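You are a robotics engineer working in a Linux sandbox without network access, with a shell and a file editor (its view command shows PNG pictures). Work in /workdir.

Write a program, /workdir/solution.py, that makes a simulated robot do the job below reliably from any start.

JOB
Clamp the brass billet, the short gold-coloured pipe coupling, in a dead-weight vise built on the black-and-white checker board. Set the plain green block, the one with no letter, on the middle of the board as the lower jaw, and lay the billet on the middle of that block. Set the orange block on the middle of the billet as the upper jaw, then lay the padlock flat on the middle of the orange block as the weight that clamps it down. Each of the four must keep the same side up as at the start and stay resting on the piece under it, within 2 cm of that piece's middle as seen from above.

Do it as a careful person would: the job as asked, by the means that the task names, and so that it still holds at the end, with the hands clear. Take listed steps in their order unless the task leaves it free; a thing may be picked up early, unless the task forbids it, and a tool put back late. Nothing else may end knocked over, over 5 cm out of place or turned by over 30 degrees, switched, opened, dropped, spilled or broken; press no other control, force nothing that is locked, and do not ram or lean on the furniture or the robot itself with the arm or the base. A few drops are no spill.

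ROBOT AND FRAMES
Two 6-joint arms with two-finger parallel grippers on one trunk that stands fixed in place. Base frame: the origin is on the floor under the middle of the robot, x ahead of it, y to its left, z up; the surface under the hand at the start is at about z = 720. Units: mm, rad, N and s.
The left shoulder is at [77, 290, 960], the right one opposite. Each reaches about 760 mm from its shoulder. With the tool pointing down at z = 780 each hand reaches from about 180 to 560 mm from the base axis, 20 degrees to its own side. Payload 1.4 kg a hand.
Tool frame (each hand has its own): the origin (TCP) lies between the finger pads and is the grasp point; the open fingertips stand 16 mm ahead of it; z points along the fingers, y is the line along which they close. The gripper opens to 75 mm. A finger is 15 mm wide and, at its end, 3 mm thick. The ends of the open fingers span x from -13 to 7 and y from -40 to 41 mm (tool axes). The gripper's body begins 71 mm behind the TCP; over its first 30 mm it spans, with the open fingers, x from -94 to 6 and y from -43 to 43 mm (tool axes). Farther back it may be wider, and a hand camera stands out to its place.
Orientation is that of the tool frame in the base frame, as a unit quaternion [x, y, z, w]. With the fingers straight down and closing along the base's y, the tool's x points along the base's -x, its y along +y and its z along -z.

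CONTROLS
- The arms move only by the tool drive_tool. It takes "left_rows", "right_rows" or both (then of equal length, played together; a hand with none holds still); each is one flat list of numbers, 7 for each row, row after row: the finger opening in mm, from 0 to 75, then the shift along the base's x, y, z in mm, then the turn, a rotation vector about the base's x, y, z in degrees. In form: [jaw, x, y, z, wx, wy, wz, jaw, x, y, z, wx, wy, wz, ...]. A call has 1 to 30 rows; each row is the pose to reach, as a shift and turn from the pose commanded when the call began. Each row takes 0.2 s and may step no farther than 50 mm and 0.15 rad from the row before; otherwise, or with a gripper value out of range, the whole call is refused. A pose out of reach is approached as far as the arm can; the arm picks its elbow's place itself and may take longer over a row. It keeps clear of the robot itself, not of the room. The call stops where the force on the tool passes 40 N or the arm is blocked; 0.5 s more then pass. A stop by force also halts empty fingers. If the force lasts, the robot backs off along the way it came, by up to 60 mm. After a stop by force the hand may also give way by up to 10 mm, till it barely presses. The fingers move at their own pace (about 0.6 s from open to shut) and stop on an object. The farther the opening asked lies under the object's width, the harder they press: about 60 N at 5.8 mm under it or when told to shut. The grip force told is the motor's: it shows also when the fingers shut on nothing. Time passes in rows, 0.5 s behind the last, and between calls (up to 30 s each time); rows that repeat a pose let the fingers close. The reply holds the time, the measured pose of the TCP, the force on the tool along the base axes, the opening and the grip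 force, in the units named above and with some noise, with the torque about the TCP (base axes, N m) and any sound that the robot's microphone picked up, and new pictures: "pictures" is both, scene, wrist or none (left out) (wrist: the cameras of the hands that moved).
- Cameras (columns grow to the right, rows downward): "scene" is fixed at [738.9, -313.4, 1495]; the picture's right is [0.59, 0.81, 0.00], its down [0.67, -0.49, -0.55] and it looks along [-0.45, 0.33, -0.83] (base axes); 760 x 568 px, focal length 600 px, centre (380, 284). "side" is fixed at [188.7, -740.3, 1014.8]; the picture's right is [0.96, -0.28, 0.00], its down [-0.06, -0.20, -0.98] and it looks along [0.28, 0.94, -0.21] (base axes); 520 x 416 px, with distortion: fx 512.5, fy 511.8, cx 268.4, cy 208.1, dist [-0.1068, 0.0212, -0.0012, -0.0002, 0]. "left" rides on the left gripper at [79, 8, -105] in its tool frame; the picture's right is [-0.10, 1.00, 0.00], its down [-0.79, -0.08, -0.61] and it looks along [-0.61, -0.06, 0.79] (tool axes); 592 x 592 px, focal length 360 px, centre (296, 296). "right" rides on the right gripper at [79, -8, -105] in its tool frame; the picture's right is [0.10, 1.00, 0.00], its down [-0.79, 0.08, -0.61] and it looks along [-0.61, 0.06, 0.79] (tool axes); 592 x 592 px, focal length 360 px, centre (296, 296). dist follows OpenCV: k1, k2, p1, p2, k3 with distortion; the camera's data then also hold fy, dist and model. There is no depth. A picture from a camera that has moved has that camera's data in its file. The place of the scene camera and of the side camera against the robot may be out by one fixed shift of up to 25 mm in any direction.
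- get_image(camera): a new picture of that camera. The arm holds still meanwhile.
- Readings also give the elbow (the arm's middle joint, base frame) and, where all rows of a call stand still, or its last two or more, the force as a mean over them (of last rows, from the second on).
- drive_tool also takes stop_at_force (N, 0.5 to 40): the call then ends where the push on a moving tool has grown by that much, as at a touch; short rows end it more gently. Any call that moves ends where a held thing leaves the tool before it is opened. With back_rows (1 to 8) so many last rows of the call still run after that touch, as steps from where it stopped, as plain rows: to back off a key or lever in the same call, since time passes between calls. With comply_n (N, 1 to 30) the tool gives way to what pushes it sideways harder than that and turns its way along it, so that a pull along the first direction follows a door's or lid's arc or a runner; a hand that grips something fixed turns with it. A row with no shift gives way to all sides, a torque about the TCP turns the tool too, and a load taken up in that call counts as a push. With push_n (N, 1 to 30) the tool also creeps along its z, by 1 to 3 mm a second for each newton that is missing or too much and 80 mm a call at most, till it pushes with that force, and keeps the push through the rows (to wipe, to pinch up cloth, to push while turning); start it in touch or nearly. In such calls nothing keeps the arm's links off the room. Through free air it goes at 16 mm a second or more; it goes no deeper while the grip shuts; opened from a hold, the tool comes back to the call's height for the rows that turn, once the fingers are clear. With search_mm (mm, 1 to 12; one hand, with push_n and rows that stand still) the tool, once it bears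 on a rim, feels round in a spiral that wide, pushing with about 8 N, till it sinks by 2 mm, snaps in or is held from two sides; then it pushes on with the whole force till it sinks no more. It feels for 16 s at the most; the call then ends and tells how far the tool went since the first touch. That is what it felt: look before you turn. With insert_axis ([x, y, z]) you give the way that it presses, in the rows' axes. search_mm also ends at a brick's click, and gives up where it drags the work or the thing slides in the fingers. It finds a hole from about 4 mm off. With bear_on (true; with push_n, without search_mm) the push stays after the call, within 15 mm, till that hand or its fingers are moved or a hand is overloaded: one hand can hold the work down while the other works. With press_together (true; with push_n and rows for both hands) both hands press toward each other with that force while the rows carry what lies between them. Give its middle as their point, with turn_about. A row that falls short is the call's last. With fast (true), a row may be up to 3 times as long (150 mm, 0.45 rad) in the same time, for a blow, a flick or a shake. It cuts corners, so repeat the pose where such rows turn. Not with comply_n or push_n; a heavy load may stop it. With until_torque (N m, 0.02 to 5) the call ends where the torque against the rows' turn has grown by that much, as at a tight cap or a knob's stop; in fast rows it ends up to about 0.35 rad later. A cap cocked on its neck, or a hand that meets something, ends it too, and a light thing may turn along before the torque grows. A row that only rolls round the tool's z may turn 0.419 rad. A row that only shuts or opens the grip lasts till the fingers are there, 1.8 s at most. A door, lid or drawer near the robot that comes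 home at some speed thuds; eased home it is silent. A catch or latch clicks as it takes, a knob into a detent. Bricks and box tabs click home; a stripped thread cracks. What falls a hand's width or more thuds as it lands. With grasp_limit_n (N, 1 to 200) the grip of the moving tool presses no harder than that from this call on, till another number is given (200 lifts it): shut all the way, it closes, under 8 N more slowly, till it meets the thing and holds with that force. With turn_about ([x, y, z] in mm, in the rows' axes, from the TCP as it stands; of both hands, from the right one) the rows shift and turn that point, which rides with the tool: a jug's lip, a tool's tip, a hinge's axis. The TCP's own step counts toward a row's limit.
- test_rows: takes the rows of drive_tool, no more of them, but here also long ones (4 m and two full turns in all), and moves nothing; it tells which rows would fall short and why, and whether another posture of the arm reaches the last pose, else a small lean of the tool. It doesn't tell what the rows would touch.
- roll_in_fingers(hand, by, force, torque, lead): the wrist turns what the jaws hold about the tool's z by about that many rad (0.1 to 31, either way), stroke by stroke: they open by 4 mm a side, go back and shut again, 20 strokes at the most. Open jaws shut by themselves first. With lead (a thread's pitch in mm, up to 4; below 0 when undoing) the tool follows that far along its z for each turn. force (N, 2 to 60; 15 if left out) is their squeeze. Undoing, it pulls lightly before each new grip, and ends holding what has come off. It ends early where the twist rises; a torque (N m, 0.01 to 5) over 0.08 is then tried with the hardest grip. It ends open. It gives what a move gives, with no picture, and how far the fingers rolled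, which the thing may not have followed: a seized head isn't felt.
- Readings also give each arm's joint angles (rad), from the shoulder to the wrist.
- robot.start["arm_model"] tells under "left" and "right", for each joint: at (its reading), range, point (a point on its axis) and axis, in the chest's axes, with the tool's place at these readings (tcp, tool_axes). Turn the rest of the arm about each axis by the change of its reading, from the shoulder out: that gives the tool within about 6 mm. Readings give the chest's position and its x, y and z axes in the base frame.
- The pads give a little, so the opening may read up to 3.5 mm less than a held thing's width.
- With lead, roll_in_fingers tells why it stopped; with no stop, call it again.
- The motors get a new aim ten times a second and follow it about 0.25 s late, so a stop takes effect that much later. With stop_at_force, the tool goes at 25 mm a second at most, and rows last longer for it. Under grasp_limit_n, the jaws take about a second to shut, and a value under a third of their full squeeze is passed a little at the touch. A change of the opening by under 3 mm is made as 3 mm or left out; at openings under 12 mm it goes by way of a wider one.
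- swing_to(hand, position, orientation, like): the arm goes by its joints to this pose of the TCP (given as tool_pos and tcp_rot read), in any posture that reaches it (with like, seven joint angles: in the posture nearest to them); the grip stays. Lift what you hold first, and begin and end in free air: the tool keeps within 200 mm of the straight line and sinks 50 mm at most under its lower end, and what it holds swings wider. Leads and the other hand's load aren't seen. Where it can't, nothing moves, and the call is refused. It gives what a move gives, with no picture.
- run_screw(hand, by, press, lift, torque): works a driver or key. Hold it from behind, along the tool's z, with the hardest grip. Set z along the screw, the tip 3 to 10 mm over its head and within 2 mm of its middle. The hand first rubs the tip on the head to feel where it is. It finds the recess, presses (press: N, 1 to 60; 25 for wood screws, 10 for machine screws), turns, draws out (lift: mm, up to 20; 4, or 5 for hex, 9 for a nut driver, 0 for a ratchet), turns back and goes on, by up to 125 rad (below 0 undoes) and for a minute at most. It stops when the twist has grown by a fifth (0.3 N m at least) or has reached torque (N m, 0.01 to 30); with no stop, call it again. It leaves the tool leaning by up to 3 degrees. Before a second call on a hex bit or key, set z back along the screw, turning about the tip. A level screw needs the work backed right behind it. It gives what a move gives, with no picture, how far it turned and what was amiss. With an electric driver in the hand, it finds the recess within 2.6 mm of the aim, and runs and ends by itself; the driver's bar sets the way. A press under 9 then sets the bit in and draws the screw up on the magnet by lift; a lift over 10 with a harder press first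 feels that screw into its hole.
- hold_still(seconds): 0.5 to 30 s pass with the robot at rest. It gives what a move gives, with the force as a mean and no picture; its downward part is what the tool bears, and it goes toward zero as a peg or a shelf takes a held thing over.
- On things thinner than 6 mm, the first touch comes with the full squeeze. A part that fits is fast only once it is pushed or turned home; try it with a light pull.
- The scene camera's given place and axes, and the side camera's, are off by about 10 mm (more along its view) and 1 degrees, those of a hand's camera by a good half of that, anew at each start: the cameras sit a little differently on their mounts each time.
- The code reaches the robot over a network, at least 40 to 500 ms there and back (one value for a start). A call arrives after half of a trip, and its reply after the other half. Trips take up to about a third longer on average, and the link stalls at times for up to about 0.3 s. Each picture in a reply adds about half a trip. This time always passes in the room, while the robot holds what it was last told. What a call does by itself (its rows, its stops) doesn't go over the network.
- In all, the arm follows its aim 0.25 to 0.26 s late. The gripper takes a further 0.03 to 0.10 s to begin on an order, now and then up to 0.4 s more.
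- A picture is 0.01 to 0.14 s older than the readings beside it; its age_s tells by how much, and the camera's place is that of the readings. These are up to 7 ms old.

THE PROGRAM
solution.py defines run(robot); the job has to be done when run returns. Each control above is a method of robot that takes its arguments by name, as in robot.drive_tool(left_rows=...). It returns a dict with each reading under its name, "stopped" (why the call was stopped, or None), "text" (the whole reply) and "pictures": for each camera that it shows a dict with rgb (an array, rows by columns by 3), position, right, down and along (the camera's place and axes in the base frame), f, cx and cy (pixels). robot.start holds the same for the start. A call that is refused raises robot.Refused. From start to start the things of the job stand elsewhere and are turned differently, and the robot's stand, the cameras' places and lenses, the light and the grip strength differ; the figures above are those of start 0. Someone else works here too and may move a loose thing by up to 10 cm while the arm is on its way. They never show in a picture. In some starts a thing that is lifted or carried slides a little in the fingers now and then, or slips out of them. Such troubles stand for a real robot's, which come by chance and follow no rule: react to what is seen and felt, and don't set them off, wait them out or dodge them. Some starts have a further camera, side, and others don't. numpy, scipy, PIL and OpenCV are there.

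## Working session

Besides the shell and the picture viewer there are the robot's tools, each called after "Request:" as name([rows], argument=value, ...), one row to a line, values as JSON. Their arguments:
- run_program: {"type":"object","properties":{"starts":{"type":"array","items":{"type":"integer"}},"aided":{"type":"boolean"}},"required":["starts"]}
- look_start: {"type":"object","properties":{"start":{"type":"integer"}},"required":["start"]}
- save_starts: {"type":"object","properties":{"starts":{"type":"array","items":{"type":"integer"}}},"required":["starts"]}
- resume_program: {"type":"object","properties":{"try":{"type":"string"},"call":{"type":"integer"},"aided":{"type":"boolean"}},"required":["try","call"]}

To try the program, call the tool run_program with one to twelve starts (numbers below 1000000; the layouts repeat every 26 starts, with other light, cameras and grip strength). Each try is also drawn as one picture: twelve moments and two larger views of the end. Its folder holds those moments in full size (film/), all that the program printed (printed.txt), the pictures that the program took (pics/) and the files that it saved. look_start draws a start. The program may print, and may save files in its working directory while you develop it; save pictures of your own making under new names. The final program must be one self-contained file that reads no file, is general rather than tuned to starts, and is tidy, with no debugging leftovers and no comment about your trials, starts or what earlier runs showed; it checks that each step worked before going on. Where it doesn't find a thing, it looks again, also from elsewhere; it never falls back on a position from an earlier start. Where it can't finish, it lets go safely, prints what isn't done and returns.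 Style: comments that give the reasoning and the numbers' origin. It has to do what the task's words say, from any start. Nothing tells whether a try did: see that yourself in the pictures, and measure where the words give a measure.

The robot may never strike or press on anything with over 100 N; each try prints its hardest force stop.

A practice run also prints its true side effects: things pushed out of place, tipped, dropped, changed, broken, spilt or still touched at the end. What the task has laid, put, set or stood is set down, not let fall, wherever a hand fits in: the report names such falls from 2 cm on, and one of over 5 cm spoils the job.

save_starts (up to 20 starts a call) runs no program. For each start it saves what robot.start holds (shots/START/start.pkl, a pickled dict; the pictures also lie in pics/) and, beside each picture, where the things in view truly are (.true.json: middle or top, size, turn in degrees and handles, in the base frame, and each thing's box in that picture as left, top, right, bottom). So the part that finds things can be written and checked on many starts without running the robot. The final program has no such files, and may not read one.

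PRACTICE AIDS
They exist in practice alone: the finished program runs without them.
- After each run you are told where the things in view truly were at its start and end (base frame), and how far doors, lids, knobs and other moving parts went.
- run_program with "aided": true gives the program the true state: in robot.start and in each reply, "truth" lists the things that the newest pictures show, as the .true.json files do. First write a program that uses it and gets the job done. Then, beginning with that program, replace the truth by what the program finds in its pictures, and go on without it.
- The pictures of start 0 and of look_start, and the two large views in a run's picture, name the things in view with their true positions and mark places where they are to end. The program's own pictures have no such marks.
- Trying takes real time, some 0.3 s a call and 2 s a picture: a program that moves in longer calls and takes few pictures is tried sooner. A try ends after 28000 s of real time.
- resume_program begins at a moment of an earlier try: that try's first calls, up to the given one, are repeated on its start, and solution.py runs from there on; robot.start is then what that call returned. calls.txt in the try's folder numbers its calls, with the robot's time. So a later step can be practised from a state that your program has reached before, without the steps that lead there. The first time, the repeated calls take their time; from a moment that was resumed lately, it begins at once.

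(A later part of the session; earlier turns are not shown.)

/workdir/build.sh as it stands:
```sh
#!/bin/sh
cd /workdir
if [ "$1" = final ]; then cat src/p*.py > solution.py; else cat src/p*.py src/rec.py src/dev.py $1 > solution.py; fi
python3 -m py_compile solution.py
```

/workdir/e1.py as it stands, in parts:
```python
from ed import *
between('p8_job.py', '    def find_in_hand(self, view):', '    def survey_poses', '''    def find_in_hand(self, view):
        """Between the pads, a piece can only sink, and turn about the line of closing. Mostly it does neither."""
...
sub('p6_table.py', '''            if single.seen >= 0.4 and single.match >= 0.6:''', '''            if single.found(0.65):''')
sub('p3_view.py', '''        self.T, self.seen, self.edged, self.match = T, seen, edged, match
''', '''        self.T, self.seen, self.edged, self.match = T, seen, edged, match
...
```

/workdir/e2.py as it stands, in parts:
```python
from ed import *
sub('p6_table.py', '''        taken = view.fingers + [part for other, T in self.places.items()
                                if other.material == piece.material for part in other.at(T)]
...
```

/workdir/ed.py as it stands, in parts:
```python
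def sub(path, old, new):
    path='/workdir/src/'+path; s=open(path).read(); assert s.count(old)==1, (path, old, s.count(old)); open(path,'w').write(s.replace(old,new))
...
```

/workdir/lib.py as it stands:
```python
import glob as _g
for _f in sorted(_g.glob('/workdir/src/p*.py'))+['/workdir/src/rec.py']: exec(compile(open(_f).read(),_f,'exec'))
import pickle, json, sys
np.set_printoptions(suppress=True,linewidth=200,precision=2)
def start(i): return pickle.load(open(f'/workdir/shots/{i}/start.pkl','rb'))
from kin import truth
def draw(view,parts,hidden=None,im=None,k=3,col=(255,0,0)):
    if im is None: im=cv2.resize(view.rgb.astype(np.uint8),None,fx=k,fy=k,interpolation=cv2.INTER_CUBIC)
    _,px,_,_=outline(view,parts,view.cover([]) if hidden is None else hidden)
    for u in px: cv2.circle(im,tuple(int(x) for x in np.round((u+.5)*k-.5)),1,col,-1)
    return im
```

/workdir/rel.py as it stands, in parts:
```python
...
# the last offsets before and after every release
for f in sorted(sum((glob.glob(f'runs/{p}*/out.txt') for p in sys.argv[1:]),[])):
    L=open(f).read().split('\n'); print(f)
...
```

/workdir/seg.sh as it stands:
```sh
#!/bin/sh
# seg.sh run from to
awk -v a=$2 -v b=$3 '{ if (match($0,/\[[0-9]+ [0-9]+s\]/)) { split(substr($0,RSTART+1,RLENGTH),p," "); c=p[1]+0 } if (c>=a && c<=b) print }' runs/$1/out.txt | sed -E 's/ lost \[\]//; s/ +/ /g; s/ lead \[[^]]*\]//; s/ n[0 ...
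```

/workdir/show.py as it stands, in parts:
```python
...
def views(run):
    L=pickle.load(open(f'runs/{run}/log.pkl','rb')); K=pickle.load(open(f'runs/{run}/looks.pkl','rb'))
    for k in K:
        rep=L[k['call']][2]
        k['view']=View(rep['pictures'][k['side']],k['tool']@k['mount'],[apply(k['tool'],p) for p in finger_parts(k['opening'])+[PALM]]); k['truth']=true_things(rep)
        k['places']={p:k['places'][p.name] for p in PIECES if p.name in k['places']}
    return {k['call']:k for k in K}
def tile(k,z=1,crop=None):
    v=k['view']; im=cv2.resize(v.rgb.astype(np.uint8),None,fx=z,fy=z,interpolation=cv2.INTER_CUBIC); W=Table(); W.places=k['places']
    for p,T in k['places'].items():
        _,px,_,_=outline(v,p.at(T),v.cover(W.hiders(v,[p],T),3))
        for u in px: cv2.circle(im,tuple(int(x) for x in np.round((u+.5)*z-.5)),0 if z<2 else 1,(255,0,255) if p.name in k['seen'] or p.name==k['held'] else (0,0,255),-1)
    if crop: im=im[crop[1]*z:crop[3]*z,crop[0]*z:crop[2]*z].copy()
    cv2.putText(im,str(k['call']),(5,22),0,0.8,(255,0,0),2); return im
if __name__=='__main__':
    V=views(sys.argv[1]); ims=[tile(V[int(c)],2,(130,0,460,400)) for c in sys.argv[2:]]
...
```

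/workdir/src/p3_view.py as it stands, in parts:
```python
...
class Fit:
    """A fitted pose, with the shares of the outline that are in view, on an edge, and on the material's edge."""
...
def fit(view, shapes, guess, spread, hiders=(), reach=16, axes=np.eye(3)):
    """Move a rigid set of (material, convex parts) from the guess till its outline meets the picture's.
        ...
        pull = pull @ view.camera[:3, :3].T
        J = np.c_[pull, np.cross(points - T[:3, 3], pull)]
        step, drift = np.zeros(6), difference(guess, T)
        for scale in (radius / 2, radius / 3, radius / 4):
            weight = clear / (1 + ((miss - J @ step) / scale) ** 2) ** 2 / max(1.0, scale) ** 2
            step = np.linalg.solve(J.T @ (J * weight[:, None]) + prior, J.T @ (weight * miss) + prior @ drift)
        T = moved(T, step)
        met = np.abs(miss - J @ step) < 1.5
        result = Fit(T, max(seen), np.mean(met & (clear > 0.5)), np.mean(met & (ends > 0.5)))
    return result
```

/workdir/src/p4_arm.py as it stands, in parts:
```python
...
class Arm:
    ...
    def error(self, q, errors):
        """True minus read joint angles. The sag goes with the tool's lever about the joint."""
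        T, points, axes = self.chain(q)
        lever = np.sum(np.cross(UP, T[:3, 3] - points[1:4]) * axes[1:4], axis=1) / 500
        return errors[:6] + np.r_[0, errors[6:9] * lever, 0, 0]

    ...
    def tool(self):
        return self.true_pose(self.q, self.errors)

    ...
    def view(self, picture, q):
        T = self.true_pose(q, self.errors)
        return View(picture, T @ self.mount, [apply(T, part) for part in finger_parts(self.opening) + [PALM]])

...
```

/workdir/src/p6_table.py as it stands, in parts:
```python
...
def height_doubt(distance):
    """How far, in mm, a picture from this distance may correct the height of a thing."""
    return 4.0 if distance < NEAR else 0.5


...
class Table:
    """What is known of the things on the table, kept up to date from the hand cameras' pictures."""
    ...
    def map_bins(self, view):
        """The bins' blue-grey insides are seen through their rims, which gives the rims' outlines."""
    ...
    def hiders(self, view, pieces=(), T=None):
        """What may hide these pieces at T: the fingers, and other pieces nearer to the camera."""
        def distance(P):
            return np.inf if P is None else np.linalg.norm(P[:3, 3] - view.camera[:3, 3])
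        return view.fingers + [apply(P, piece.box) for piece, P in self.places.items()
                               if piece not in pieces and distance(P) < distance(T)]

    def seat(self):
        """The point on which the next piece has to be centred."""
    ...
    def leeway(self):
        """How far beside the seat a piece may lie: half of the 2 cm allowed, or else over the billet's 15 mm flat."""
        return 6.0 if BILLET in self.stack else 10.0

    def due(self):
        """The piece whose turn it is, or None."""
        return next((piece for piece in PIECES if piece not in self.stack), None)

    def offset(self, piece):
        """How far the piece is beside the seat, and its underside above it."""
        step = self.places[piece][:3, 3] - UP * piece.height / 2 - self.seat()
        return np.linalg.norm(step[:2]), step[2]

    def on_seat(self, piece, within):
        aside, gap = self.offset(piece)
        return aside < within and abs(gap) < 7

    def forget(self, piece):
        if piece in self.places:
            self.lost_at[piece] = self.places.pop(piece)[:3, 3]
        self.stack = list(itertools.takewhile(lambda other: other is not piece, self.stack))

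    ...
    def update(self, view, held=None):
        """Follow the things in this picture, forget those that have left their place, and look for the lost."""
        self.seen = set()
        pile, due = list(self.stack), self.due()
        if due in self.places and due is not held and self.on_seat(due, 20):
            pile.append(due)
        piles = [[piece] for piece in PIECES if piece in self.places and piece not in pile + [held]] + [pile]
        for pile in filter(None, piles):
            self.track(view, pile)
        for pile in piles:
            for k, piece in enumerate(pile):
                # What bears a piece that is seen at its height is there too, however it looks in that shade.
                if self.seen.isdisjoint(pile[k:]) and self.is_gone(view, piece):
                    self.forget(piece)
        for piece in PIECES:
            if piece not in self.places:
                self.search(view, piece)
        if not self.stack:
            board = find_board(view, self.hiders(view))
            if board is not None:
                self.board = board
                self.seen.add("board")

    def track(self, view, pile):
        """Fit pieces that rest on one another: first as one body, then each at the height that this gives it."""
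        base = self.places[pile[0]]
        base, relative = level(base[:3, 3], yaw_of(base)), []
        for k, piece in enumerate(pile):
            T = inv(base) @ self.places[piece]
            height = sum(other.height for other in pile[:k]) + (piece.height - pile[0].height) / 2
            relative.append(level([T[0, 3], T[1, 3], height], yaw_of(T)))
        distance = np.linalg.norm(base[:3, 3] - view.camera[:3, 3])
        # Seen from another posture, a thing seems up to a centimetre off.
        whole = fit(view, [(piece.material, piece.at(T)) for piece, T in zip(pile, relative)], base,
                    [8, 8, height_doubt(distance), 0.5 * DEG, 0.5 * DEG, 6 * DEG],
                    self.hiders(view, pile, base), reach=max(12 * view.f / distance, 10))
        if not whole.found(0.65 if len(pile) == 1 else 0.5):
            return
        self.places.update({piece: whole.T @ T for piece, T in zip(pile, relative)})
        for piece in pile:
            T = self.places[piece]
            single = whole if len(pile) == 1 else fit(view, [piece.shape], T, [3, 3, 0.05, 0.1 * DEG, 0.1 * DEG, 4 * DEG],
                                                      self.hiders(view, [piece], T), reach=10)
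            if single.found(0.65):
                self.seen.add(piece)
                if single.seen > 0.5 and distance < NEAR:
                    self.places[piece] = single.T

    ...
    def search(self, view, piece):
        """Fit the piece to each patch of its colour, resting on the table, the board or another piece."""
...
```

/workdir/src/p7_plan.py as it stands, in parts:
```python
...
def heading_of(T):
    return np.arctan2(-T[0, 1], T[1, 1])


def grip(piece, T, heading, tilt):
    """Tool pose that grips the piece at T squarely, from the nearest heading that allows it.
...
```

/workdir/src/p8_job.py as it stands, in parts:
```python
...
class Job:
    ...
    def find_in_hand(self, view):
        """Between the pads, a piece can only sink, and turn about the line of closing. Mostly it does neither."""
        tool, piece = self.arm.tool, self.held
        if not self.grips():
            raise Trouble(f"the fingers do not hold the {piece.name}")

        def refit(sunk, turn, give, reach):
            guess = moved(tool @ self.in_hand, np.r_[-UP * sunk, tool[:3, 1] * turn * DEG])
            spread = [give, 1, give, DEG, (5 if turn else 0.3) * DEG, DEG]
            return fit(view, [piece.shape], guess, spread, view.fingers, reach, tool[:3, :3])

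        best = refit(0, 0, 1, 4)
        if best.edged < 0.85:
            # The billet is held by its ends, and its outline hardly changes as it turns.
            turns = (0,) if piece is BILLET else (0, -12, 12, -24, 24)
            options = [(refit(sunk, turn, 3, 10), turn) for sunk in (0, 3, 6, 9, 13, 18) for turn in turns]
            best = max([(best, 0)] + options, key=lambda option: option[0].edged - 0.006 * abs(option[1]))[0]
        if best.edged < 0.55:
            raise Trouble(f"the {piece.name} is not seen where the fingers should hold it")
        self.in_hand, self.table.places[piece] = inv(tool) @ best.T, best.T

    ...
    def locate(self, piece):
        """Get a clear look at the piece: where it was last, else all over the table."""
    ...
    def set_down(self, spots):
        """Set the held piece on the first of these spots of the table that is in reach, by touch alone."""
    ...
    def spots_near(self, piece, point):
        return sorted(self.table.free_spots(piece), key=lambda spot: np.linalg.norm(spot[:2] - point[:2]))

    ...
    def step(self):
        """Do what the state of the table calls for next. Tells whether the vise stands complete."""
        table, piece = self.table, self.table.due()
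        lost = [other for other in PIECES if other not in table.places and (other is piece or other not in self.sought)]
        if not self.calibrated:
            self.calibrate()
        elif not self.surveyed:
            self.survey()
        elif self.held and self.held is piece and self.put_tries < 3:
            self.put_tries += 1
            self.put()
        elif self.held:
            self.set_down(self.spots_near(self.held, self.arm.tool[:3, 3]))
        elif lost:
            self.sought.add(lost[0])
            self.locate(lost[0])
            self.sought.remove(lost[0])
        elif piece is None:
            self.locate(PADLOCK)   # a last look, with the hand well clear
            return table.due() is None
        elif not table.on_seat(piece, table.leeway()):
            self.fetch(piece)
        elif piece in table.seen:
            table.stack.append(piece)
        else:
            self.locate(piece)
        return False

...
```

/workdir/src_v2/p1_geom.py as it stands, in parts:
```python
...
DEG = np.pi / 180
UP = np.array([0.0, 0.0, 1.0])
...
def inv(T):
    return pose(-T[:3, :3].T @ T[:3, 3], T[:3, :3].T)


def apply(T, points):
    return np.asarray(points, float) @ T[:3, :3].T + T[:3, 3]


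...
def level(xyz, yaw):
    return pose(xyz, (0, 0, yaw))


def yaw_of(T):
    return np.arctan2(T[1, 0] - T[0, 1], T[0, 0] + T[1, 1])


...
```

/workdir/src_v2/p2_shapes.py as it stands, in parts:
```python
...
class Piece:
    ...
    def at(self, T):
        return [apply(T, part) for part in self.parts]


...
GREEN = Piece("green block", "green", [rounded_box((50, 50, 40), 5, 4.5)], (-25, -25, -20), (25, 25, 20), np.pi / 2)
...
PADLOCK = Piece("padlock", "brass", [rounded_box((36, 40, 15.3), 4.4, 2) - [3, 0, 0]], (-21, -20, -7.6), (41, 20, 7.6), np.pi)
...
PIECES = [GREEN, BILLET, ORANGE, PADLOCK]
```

View /workdir/viz/a.png

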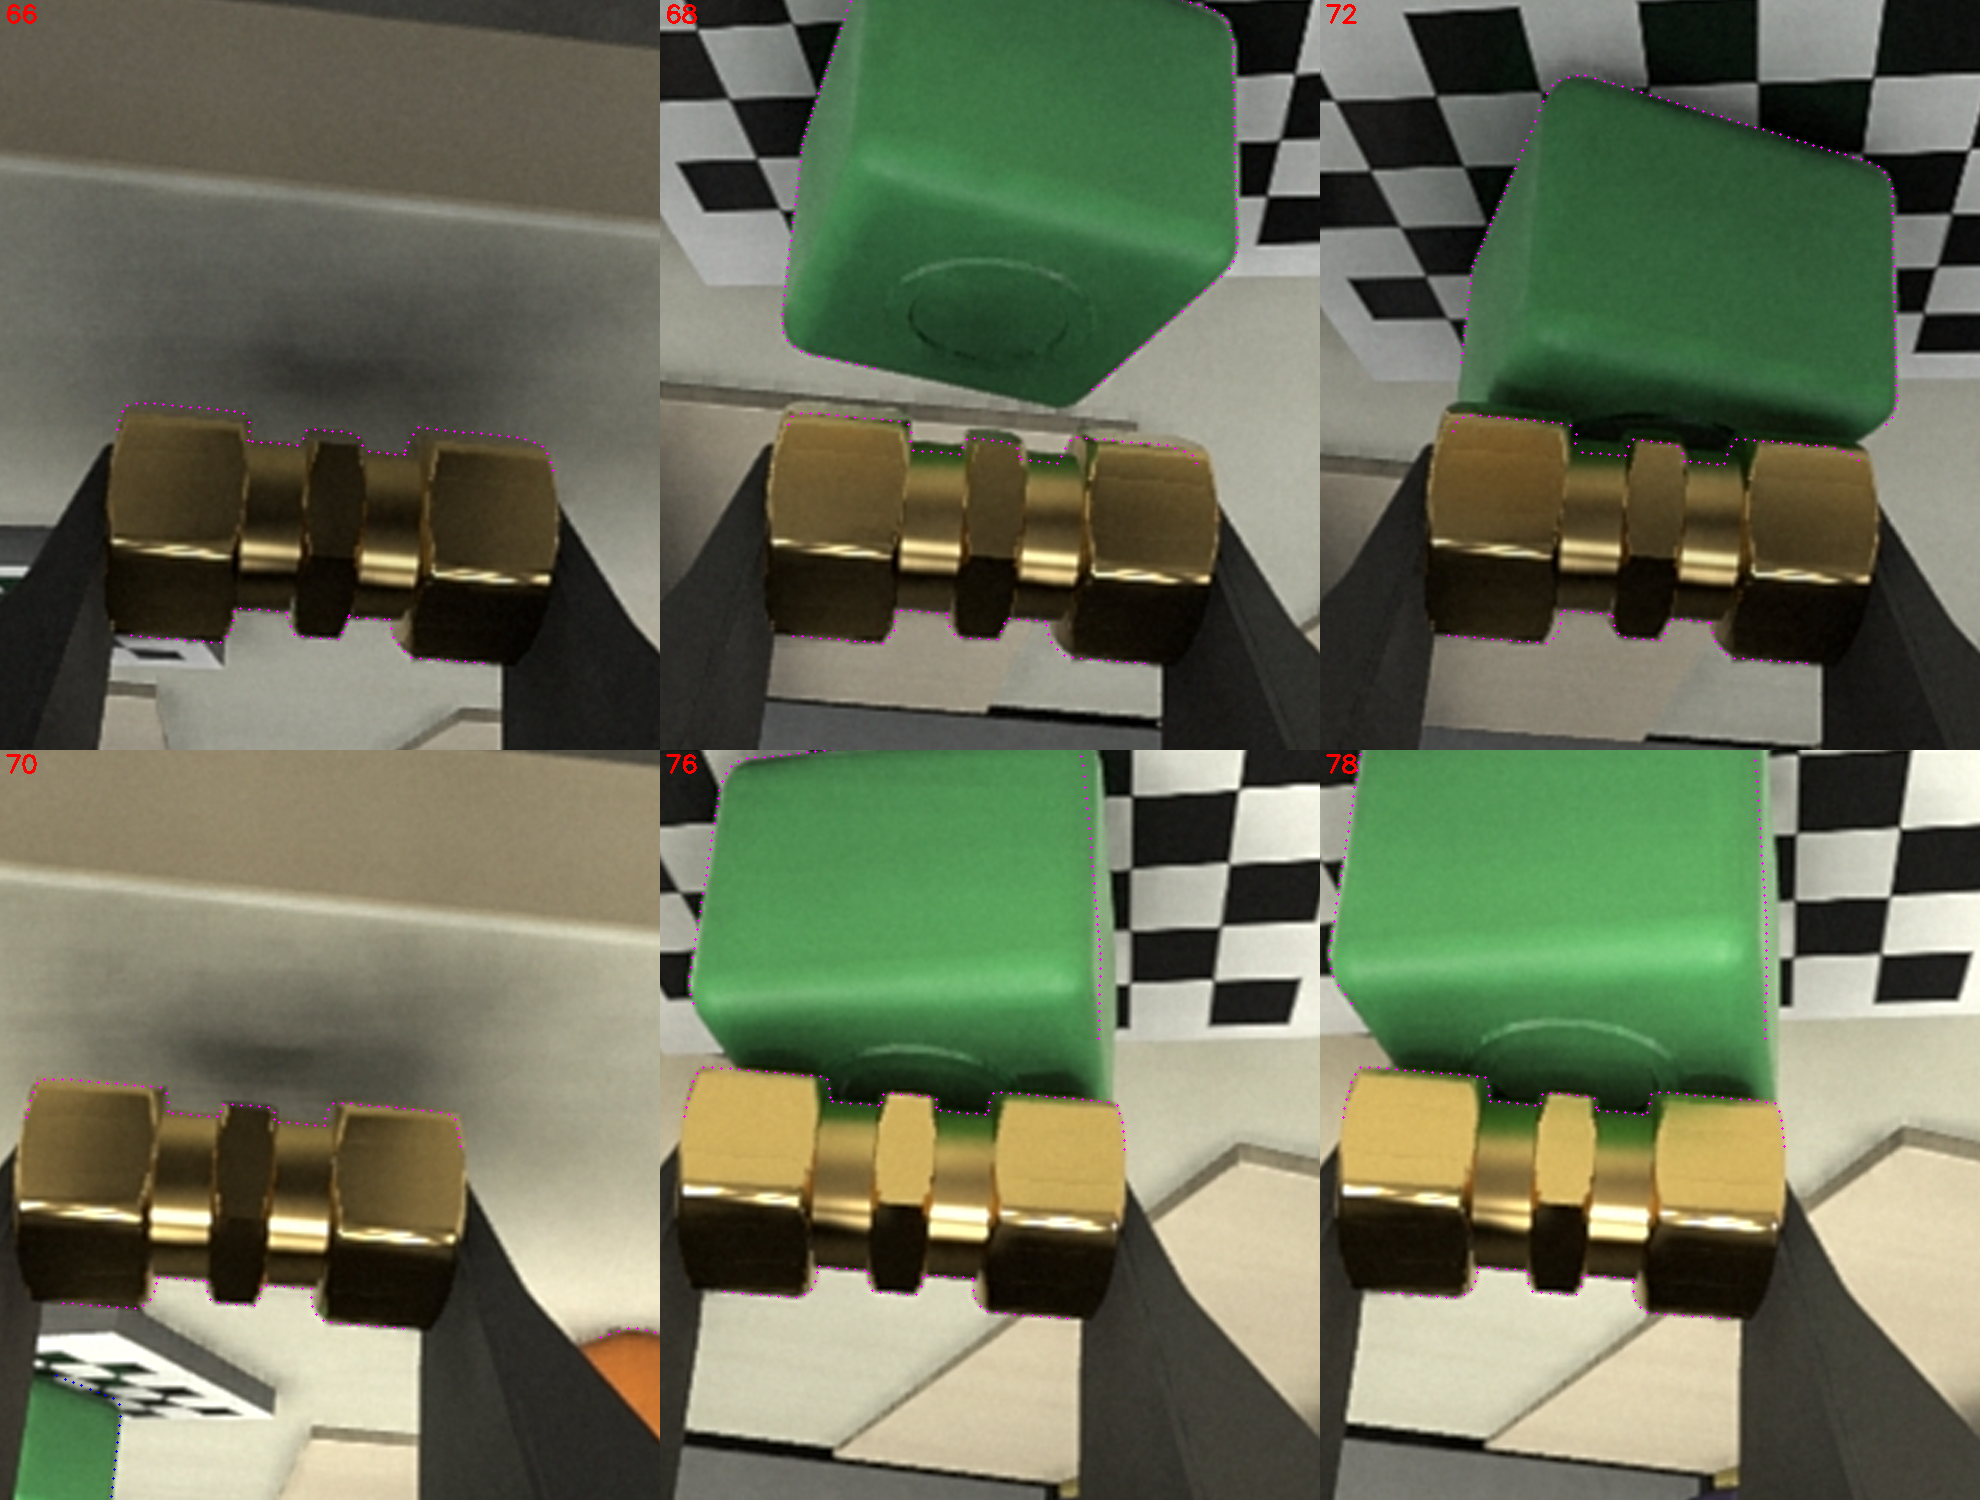

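```bash
cd /workdir && cat > e3.py <<'EOF'
from ed import *
sub('p8_job.py', '''            spread = [give, 1, give, DEG, (5 if turn else 0.3) * DEG, DEG]
            return fit(view, [piece.shape], guess, spread, view.fingers, reach, tool[:3, :3])
''', '''            # The fingers hide its sides, so the picture tells little about its distance: that is kept as taken.
            spread = [0.5 if turn else 0.03, 1, give, 0.5 * DEG, (5 if turn else 0.1) * DEG, 0.5 * DEG]
            return fit(view, [piece.shape], guess, spread, view.fingers, reach, level(0, heading_of(tool))[:3, :3])
''')
sub('p6_table.py', '''        # Seen from another posture, a thing seems up to a centimetre off.
        whole = fit(view, [(piece.material, piece.at(T)) for piece, T in zip(pile, relative)], base,
                    [8, 8, height_doubt(distance), 0.5 * DEG, 0.5 * DEG, 6 * DEG],
                    self.hiders(view, pile, base), reach=max(12 * view.f / distance, 10))
''', '''        whole = refit(view, [(piece.material, piece.at(T)) for piece, T in zip(pile, relative)], base,
                      [8, 8, height_doubt(distance), 0.5 * DEG, 0.5 * DEG, 6 * DEG],
                      # Seen from another posture, a thing seems up to a centimetre off.
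                      self.hiders(view, pile, base), max(12 * view.f / distance, 10))
''')
sub('p6_table.py', '''            single = whole if len(pile) == 1 else fit(view, [piece.shape], T, [3, 3, 0.05, 0.1 * DEG, 0.1 * DEG, 4 * DEG],
                                                      self.hiders(view, [piece], T), reach=10)
''', '''            single = whole if len(pile) == 1 else refit(view, [piece.shape], T, [3, 3, 0.05, 0.1 * DEG, 0.1 * DEG, 4 * DEG],
                                                        self.hiders(view, [piece], T), 10)
''')
sub('p3_view.py', '''        result = Fit(T, max(seen), np.mean(met & (clear > 0.5)), np.mean(met & (ends > 0.5)))
    return result
''', '''        result = Fit(T, max(seen), np.mean(met & (clear > 0.5)), np.mean(met & (ends > 0.5)))
    return result


def refit(view, shapes, guess, spread, hiders, reach):
    """Fit from a guess that may be exact. Then a short reach is surer, as it can't jump to a face's inner edge."""
    near, far = (fit(view, shapes, guess, spread, hiders, r) for r in (3, reach))
    return near if near.edged > max(0.7, far.edged - 0.03) else far
''')
sub('p8_job.py', '''        def refit(sunk, turn, give, reach):''', '''        def attempt(sunk, turn, give, reach):''')
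sub('p8_job.py', "best = refit(0, 0, 1, 4)", "best = attempt(0, 0, 1, 4)")
sub('p8_job.py', "options = [(refit(sunk, turn, 3, 10), turn)", "options = [(attempt(sunk, turn, 3, 10), turn)")
sub('p6_table.py', '''            if piece not in self.places:
                self.search(view, piece)
        if not self.stack:
''', '''            if piece not in self.seen and piece not in self.stack + [held]:
                self.search(view, piece)
        if not self.stack or self.stack == PIECES:
''')
sub('p6_table.py', '''    def forget(self, piece):''', '''    def centred(self, piece):
        """Whether the middle of its outline is within 2 cm of the middle of what is under it, less 2 mm for error."""
        if piece is GREEN and "board" not in self.seen:
            return True   # only one picture of both would tell more than is known already
        under = self.board if piece is GREEN else self.places[PIECES[PIECES.index(piece) - 1]]
        return np.linalg.norm(apply(self.places[piece], piece.box.mean(axis=0))[:2] - under[:2, 3]) < 18

    def forget(self, piece):''')
sub('p8_job.py', '''            self.locate(PADLOCK)   # a last look, with the hand well clear
''', '''            self.locate(PADLOCK)   # a last look, with the hand well clear
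            table.stack = list(itertools.takewhile(table.centred, table.stack))
''')
sub('p8_job.py', '''        elif not table.on_seat(piece, table.leeway()):''', '''        elif not (table.on_seat(piece, table.leeway()) and table.centred(piece)):''')
sub('p8_job.py', '''        elif self.held:
            self.set_down(self.spots_near(self.held, self.arm.tool[:3, 3]))
''', '''        elif self.held:
            # Something is amiss with the stack: free the hand, then check it again from the board up.
            table.stack = []
            self.set_down(self.spots_near(self.held, self.arm.tool[:3, 3]))
''')
EOF
python3 e3.py && cat > replay.py <<'EOF'
"""Replays the looks of recorded runs through the present perception code."""
from show import *
import types,time
P_={p.name:p for p in PIECES}
def replay(run,verbose=False):
    V=views(run); cs=sorted(V); job=Job.__new__(Job); job.table=W=Table(); W.board=V[cs[0]]['board']; job.held=None; prev=None; errs=[]
    for n,c in enumerate(cs):
        k=V[c]; v=k['view']; held=P_.get(k['held']); job.arm=types.SimpleNamespace(tool=k['tool'],opening=k['opening'],grip_force=50)
        W.stack=list(itertools.takewhile(lambda p:p in W.places,PIECES[:k['stack']]))
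        if held and not job.held:
            T=W.places[held]; tl=prev['tool']; tilt=np.arccos(-tl[2,2]); goal=grip(held,T,heading_of(tl),tilt)
            job.in_hand=inv(goal)@level(T[:3,3],yaw_of(T)); job.in_hand[[0,2],3]=apply(inv(tl),T[:3,3])[[0,2]]
        if job.held and not held:
            T=prev['tool']@job.in_hand; W.places[job.held]=level([T[0,3],T[1,3],(W.seat()[2] if T[2,3]>745 else 720)+job.held.height/2],yaw_of(T))
        job.held=held; msg=''
        try:
            if held: job.find_in_hand(v)
        except Trouble as t: msg=str(t)
        W.update(v,held)
        if n in (0,2): W.map_bins(v)
        p=W.due(); tr=k['truth']
        if p in W.places and np.linalg.norm(W.offset(p))<40:
            b=PIECES[len(W.stack)-1] if W.stack else None; bn=b.name.split()[0] if b else 'board'; pn=p.name.split()[0]
            if pn in tr and bn in tr:
                est=apply(W.places[p],p.box.mean(0))-(W.places[b][:3,3] if b else W.board[:3,3]-5*UP)
                e=est-(np.array(tr[pn]['centre'])-tr[bn]['centre']); errs.append((pn,bool(held),e))
                if verbose or (np.linalg.norm(e)>3.5 and p is not GREEN) or np.linalg.norm(e)>7: msg+=f' {pn} err {e.round(1)} {job.in_hand[:3,3].round(1) if held else ""} seen {[getattr(s,"name",s)[:3] for s in W.seen]}'
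        lost=set(k['seen'])-{getattr(s,'name',s) for s in W.seen}
        if lost: msg+=f' no longer seen {lost}'
        for q in W.seen:
            if q!='board' and q.name.split()[0] in tr and np.linalg.norm(W.places[q][:3,3]-tr[q.name.split()[0]]['centre'])>32: msg+=f' FALSE {q.name}'
        if msg: print(run,c,msg)
        prev=k
    return errs
if __name__=='__main__':
    import glob
    runs=sorted(r.split('/')[1] for p in sys.argv[1:] if p!='-v' for r in glob.glob(f'runs/{p}'))
    E=sum((replay(r,'-v' in sys.argv) for r in runs),[])
    for n in ('green','billet','orange','padlock'):
        for h in (True,False):
            A=np.array([e for m,hh,e in E if m==n and hh==h])
            if len(A): print(n,h,len(A),'mean',A.mean(0),'sd',A.std(0),'max',np.abs(A).max(0))
EOF
time OMP_NUM_THREADS=1 python3 replay.py '011_*'
```

```text
011_start10 53  green err [ 6.9  0.6 -1.6] [2.6 0.1 5.7] seen ['boa']
011_start5 69  billet err [ 1.1 -2.   3.9] [1.4 0.2 6.7] seen ['gre']
011_start5 71  billet err [ 0.4 -1.7  3.7] [1.4 0.2 6.6] seen ['gre']
011_start5 74  billet err [ 0.4 -1.5  4.2] [1.4 0.2 6.6] seen ['gre']
green True 30 mean [ 2.57 -0.21 -0.65] sd [2.41 1.65 0.59] max [6.88 3.01 1.72]
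green False 8 mean [ 1.94  0.13 -0.24] sd [2.16 1.89 0.64] max [5.12 3.04 1.2 ]
billet True 26 mean [ 0.19 -0.46  0.27] sd [0.79 0.74 1.48] max [1.65 1.98 4.17]
billet False 9 mean [ 0.46 -0.03 -0.5 ] sd [0.44 0.67 0.01] max [1.01 1.17 0.52]
orange True 27 mean [ 0.38 -0.57  0.44] sd [0.66 0.67 0.58] max [1.69 2.09 1.56]
orange False 8 mean [-0.05 -0.2   0.5 ] sd [0.66 0.49 0.01] max [1.11 1.31 0.51]
padlock True 28 mean [ 0.88  0.58 -0.11] sd [0.7  0.54 0.49] max [2.32 1.78 1.03]
padlock False 8 mean [ 0.53  0.38 -0.33] sd [0.46 0.35 0.04] max [1.46 1.03 0.39]
real	1m35.382s
user	1m34.814s
sys	0m0.674s
```

```bash
cd /workdir && ./build.sh && ./seg.sh 011_start5 63 77 && cat > t8.py <<'EOF'
from show import *
V=views(sys.argv[1]); 
cv2.imwrite('viz/a.png',np.hstack([tile(V[int(c)],3,(180,20,420,360)) for c in sys.argv[2:]])[:,:,::-1])
EOF
python3 t8.py 011_start5 64 69 71
```

```text
 [63 164s] follow to [337.6 -22.7 738.4] miss [-0.1 0.1 0.1 0.1 -0.1 0.1] F [-2.2, -1.9, 1.2]
[64 165s] look tool [337.5 -22.6 738.5] open 75.0 seen ['billet'] stack 1
 [66 169s] follow to [338.5 -22. 753.4] miss [-0.2 -0.9 -2.7 -0.2 0.1 -0. ] F [-0.4, 0.0, -3.1]
[67 170s] look tool [338.4 -22.9 750.8] open 51.4 seen [] stack 1
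 held billet in hand [0.1 0.1 8.2] pose [339.8 -22.8 742.7 0.2 -0.1 -0.4] fit (0.79, 0.81, 7) TRUE [[334.0, -21.0, 745.0], 0]
[67 170s] PUT billet
 [68 177s] follow to [ 500.5 -121.2 811.7] miss [ 0.8 -0.4 -0.6 -0.1 -0.2 -0. ] F [0.3, 1.3, 1.5]
[69 178s] look tool [ 501.1 -121.6 811. ] open 51.4 seen ['green'] stack 1
 held billet in hand [1.7 0.1 6.4] pose [500.9 -122.1 804.3 74.5 -0.4 -0.0] fit (0.85, 0.85, 7) TRUE [[498.0, -120.0, 805.0], 0]
 offset [ 2. -6.2 25.4] board False true [ 1. -4. 55.] yaw -15.0 
 [70 180s] follow to [ 499.1 -115.4 791.6] miss [-0. -0.4 -0.3 0.3 -0.2 0.1] F [0.0, 0.2, 1.4]
[71 182s] look tool [ 499. -115.9 791.1] open 51.4 seen ['green'] stack 1
 held billet in hand [1.4 0.2 6.6] pose [498.7 -116.0 784.4 74.8 -0.4 -0.2] fit (0.82, 0.82, 7) TRUE [[496.0, -114.0, 785.0], 0]
 offset [-0.6 0.3 5.2] board False true [-1. 2. 35.] yaw -15.0 
 [72 183s] follow to [ 499. -115.9 784.9] miss [-0.2 0.3 4.4 -0. -0.2 -0.1] F [-3.0, -1.1, 3.4]
 [73 185s] follow to [ 499. -115.9 783.4] miss [-0.1 0.6 5.6 -0. -0.1 -0.1] F [-1.5, -0.2, 3.7]
[74 186s] look tool [ 499. -115.2 789. ] open 51.4 seen ['green'] stack 1
 held billet in hand [1.3 0.2 6.7] pose [498.8 -115.3 782.2 74.5 -0.7 -0.1] fit (0.79, 0.79, 7) TRUE [[496.0, -114.0, 783.0], 0]
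 offset [-0.6 0.6 3.7] board False true [-1. 2. 33.] yaw -15.0 
[74 186s] RELEASE
 [76 191s] follow to [ 495.4 -128.5 863.6] miss [ 0.2 0.4 -3.4 -0. -0.1 0. ] F [0.1, 0.5, -2.6]
[77 192s] look tool [ 495.7 -128. 860.4] open 75.0 seen ['green', 'billet', 'orange'] stack 1
 offset [-0.3 0.8 0. ] board False true [-1. 2. 34.] yaw -15.0 
[77 192s] TAKE orange block heading -1 tilt 45 open 75.0 [515.5 121.2 733.8 -0.5 -0.1 0.1]
```

Request:
run_program(starts=[1,2,3,4,6,7,8,11,12,13,14,17], aided=true)

```text
start 1: the program ran to its end; ended at 259 s after 126 calls; force stops 0; side effects: none; picture: runs/012_start1/film.png
truly, at the start (base frame, mm): toy block middle [446.0, 127.0, 740.0], turned -117.0 degrees; checker board middle [559.0, -42.0, 725.0], turned 168.0 degrees; brass coupling middle [387.0, 21.0, 734.0], turned -90.0 degrees; toy block middle [608.0, 121.0, 735.0], turned 117.0 degrees; padlock middle [413.0, -82.0, 727.0], turned -90.0 degrees
truly, at the end (base frame, mm): toy block middle [560.0, -46.0, 750.0], turned -150.0 degrees; checker board middle [559.0, -42.0, 725.0], turned 168.0 degrees; brass coupling middle [559.0, -48.0, 784.0], turned -60.0 degrees; toy block middle [608.0, 121.0, 735.0], turned 117.0 degrees; padlock middle [413.0, -82.0, 727.0], turned -90.0 degrees
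Not done: orange block, padlock (no hand can get at the orange block).

start 2: the program ran to its end; ended at 273 s after 138 calls; force stops 0; side effects: none; picture: runs/012_start2/film.png
truly, at the start (base frame, mm): toy block middle [391.0, 126.0, 740.0], turned -149.0 degrees; checker board middle [525.0, -75.0, 725.0], turned -144.0 degrees; brass coupling middle [355.0, -51.0, 734.0], turned -90.0 degrees; toy block middle [528.0, 147.0, 735.0], turned 137.0 degrees; padlock middle [361.0, -251.0, 727.0], turned -90.0 degrees; yo-yo middle [727.0, 325.0, 748.0], turned -89.0 degrees
truly, at the end (base frame, mm): toy block middle [524.0, -78.0, 750.0], turned -164.0 degrees; checker board middle [525.0, -75.0, 725.0], turned -144.0 degrees; brass coupling middle [519.0, -80.0, 783.0], turned -74.0 degrees; toy block middle [520.0, -79.0, 812.0], turned 120.0 degrees; padlock middle [527.0, -76.0, 835.0], turned -60.0 degrees
The vise stands: green block, billet, orange block, padlock.

start 3: the program ran to its end; ended at 414 s after 156 calls; force stops 0; side effects: none; picture: runs/012_start3/film.png
truly, at the start (base frame, mm): toy block middle [398.0, 74.0, 740.0], turned 56.0 degrees; checker board middle [575.0, -128.0, 725.0], turned 76.0 degrees; brass coupling middle [499.0, -8.0, 734.0], turned -90.0 degrees; toy block middle [548.0, 83.0, 735.0], turned -110.0 degrees; padlock middle [456.0, -210.0, 727.0], turned -90.0 degrees
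truly, at the end (base frame, mm): toy block middle [569.0, -127.0, 750.0], turned -46.0 degrees; checker board middle [575.0, -128.0, 725.0], turned 76.0 degrees; brass coupling middle [568.0, -130.0, 783.0], turned -121.0 degrees; toy block middle [569.0, -130.0, 812.0], turned 164.0 degrees; padlock middle [573.0, -132.0, 835.0], turned -106.0 degrees
The vise stands: green block, billet, orange block, padlock.

start 4: the program ran to its end; ended at 393 s after 173 calls; force stops 0; side effects: none; picture: runs/012_start4/film.png
truly, at the start (base frame, mm): toy block middle [395.0, 107.0, 740.0], turned 65.0 degrees; checker board middle [560.0, -9.0, 725.0], turned 142.0 degrees; brass coupling middle [383.0, -72.0, 734.0], turned -90.0 degrees; toy block middle [521.0, 164.0, 735.0], turned 4.0 degrees; padlock middle [407.0, -182.0, 727.0], turned -90.0 degrees
truly, at the end (base frame, mm): toy block middle [558.0, -14.0, 750.0], turned 31.0 degrees; checker board middle [560.0, -9.0, 725.0], turned 142.0 degrees; brass coupling middle [556.0, -14.0, 783.0], turned -59.0 degrees; toy block middle [556.0, -11.0, 812.0], turned -29.0 degrees; padlock middle [560.0, -10.0, 835.0], turned -59.0 degrees
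The vise stands: green block, billet, orange block, padlock.

start 6: the program ran to its end; ended at 318 s after 141 calls; force stops 0; side effects: none; picture: runs/012_start6/film.png
truly, at the start (base frame, mm): toy block middle [369.0, 164.0, 740.0], turned 128.0 degrees; checker board middle [546.0, -7.0, 725.0], turned 81.0 degrees; brass coupling middle [436.0, 11.0, 734.0], turned -90.0 degrees; toy block middle [523.0, 170.0, 735.0], turned -28.0 degrees; padlock middle [406.0, -75.0, 727.0], turned -90.0 degrees
truly, at the end (base frame, mm): toy block middle [545.0, -5.0, 750.0], turned 90.0 degrees; checker board middle [546.0, -7.0, 725.0], turned 81.0 degrees; brass coupling middle [542.0, -2.0, 783.0], turned -135.0 degrees; toy block middle [539.0, -2.0, 812.0], turned -120.0 degrees; padlock middle [549.0, 2.0, 835.0], turned -60.0 degrees
The vise stands: green block, billet, orange block, padlock.

start 7: the program ran to its end; ended at 288 s after 127 calls; force stops 0; side effects: none; picture: runs/012_start7/film.png
truly, at the start (base frame, mm): toy block middle [393.0, 123.0, 740.0], turned -28.0 degrees; checker board middle [580.0, 5.0, 725.0], turned -148.0 degrees; brass coupling middle [435.0, -10.0, 734.0], turned -90.0 degrees; toy block middle [557.0, 161.0, 735.0], turned -28.0 degrees; padlock middle [393.0, -199.0, 727.0], turned -90.0 degrees
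truly, at the end (base frame, mm): toy block middle [578.0, 5.0, 750.0], turned -31.0 degrees; checker board middle [580.0, 5.0, 725.0], turned -148.0 degrees; brass coupling middle [575.0, 8.0, 784.0], turned -120.0 degrees; toy block middle [557.0, 161.0, 735.0], turned -28.0 degrees; padlock middle [393.0, -199.0, 727.0], turned -90.0 degrees
Not done: orange block, padlock (no hand can get at the orange block).

start 8: the program ran to its end; ended at 311 s after 120 calls; force stops 0; side effects: none; picture: runs/012_start8/film.png
truly, at the start (base frame, mm): toy block middle [424.0, 95.0, 740.0], turned -52.0 degrees; checker board middle [533.0, -82.0, 725.0], turned 151.0 degrees; brass coupling middle [396.0, 2.0, 734.0], turned -90.0 degrees; toy block middle [533.0, 97.0, 735.0], turned 13.0 degrees; padlock middle [407.0, -160.0, 727.0], turned -90.0 degrees
truly, at the end (base frame, mm): toy block middle [526.0, -86.0, 750.0], turned -57.0 degrees; checker board middle [533.0, -82.0, 725.0], turned 151.0 degrees; brass coupling middle [522.0, -88.0, 783.0], turned -73.0 degrees; toy block middle [519.0, -85.0, 812.0], turned -43.0 degrees; padlock middle [529.0, -84.0, 835.0], turned -73.0 degrees
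The vise stands: green block, billet, orange block, padlock.

start 11: the program ran to its end; ended at 286 s after 120 calls; force stops 0; side effects: none; picture: runs/012_start11/film.png
truly, at the start (base frame, mm): toy block middle [403.0, 158.0, 740.0], turned -97.0 degrees; checker board middle [545.0, 20.0, 725.0], turned 161.0 degrees; brass coupling middle [396.0, 69.0, 734.0], turned -90.0 degrees; toy block middle [510.0, 193.0, 735.0], turned 134.0 degrees; padlock middle [456.0, -144.0, 727.0], turned -90.0 degrees
truly, at the end (base frame, mm): toy block middle [543.0, 14.0, 750.0], turned -148.0 degrees; checker board middle [545.0, 20.0, 725.0], turned 161.0 degrees; brass coupling middle [538.0, 16.0, 783.0], turned -119.0 degrees; toy block middle [538.0, 17.0, 812.0], turned 61.0 degrees; padlock middle [547.0, 19.0, 835.0], turned -59.0 degrees
The vise stands: green block, billet, orange block, padlock.

start 12: the program ran to its end; ended at 819 s after 376 calls; force stops 0; side effects: pipe coupling bin6 tipped; picture: runs/012_start12/film.png
truly, at the start (base frame, mm): toy block middle [389.0, 88.0, 740.0], turned 87.0 degrees; checker board middle [584.0, -89.0, 725.0], turned -101.0 degrees; brass coupling middle [490.0, -20.0, 734.0], turned -90.0 degrees; toy block middle [594.0, 133.0, 735.0], turned -169.0 degrees; padlock middle [419.0, -189.0, 727.0], turned -90.0 degrees
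truly, at the end (base frame, mm): toy block middle [592.0, -97.0, 750.0], turned 55.0 degrees; checker board middle [584.0, -90.0, 725.0], turned -101.0 degrees; brass coupling middle [589.0, -98.0, 783.0], turned -119.0 degrees; toy block middle [590.0, -98.0, 812.0], turned 136.0 degrees; padlock middle [593.0, -102.0, 834.0], turned -120.0 degrees
The vise stands: green block, billet, orange block, padlock.

start 13: the program ran to its end; ended at 271 s after 118 calls; force stops 0; side effects: none; picture: runs/012_start13/film.png
truly, at the start (base frame, mm): toy block middle [411.0, 92.0, 740.0], turned 133.0 degrees; checker board middle [567.0, -80.0, 725.0], turned 29.0 degrees; brass coupling middle [451.0, -68.0, 734.0], turned -90.0 degrees; toy block middle [575.0, 55.0, 735.0], turned -45.0 degrees; padlock middle [400.0, -198.0, 727.0], turned -90.0 degrees
truly, at the end (base frame, mm): toy block middle [562.0, -79.0, 750.0], turned 119.0 degrees; checker board middle [567.0, -80.0, 725.0], turned 29.0 degrees; brass coupling middle [557.0, -82.0, 783.0], turned -60.0 degrees; toy block middle [560.0, -83.0, 812.0], turned -63.0 degrees; padlock middle [563.0, -80.0, 835.0], turned -60.0 degrees
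The vise stands: green block, billet, orange block, padlock.

start 14: the program ran to its end; ended at 476 s after 255 calls; force stops 0; side effects: none; picture: runs/012_start14/film.png
truly, at the start (base frame, mm): toy block middle [422.0, 128.0, 740.0], turned 144.0 degrees; checker board middle [596.0, 26.0, 725.0], turned 2.0 degrees; brass coupling middle [390.0, 25.0, 734.0], turned -90.0 degrees; toy block middle [575.0, 138.0, 735.0], turned -117.0 degrees; padlock middle [400.0, -72.0, 727.0], turned -90.0 degrees
truly, at the end (base frame, mm): toy block middle [588.0, 35.0, 750.0], turned 148.0 degrees; checker board middle [596.0, 26.0, 725.0], turned 2.0 degrees; brass coupling middle [595.0, 37.0, 784.0], turned -105.0 degrees; toy block middle [575.0, 138.0, 735.0], turned -117.0 degrees; padlock middle [400.0, -72.0, 727.0], turned -90.0 degrees
Not done: orange block, padlock (no hand can get at the orange block).

start 17: the program ran to its end; ended at 278 s after 123 calls; force stops 0; side effects: none; picture: runs/012_start17/film.png
truly, at the start (base frame, mm): toy block middle [386.0, 181.0, 740.0], turned -25.0 degrees; checker board middle [512.0, -116.0, 725.0], turned -174.0 degrees; brass coupling middle [393.0, 5.0, 734.0], turned -90.0 degrees; toy block middle [549.0, 124.0, 735.0], turned -12.0 degrees; padlock middle [344.0, -133.0, 727.0], turned -90.0 degrees
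truly, at the end (base frame, mm): toy block middle [511.0, -120.0, 750.0], turned -133.0 degrees; checker board middle [512.0, -116.0, 725.0], turned -174.0 degrees; brass coupling middle [508.0, -122.0, 783.0], turned -102.0 degrees; toy block middle [509.0, -119.0, 812.0], turned -72.0 degrees; padlock middle [515.0, -124.0, 835.0], turned -103.0 degrees
The vise stands: green block, billet, orange block, padlock.
```

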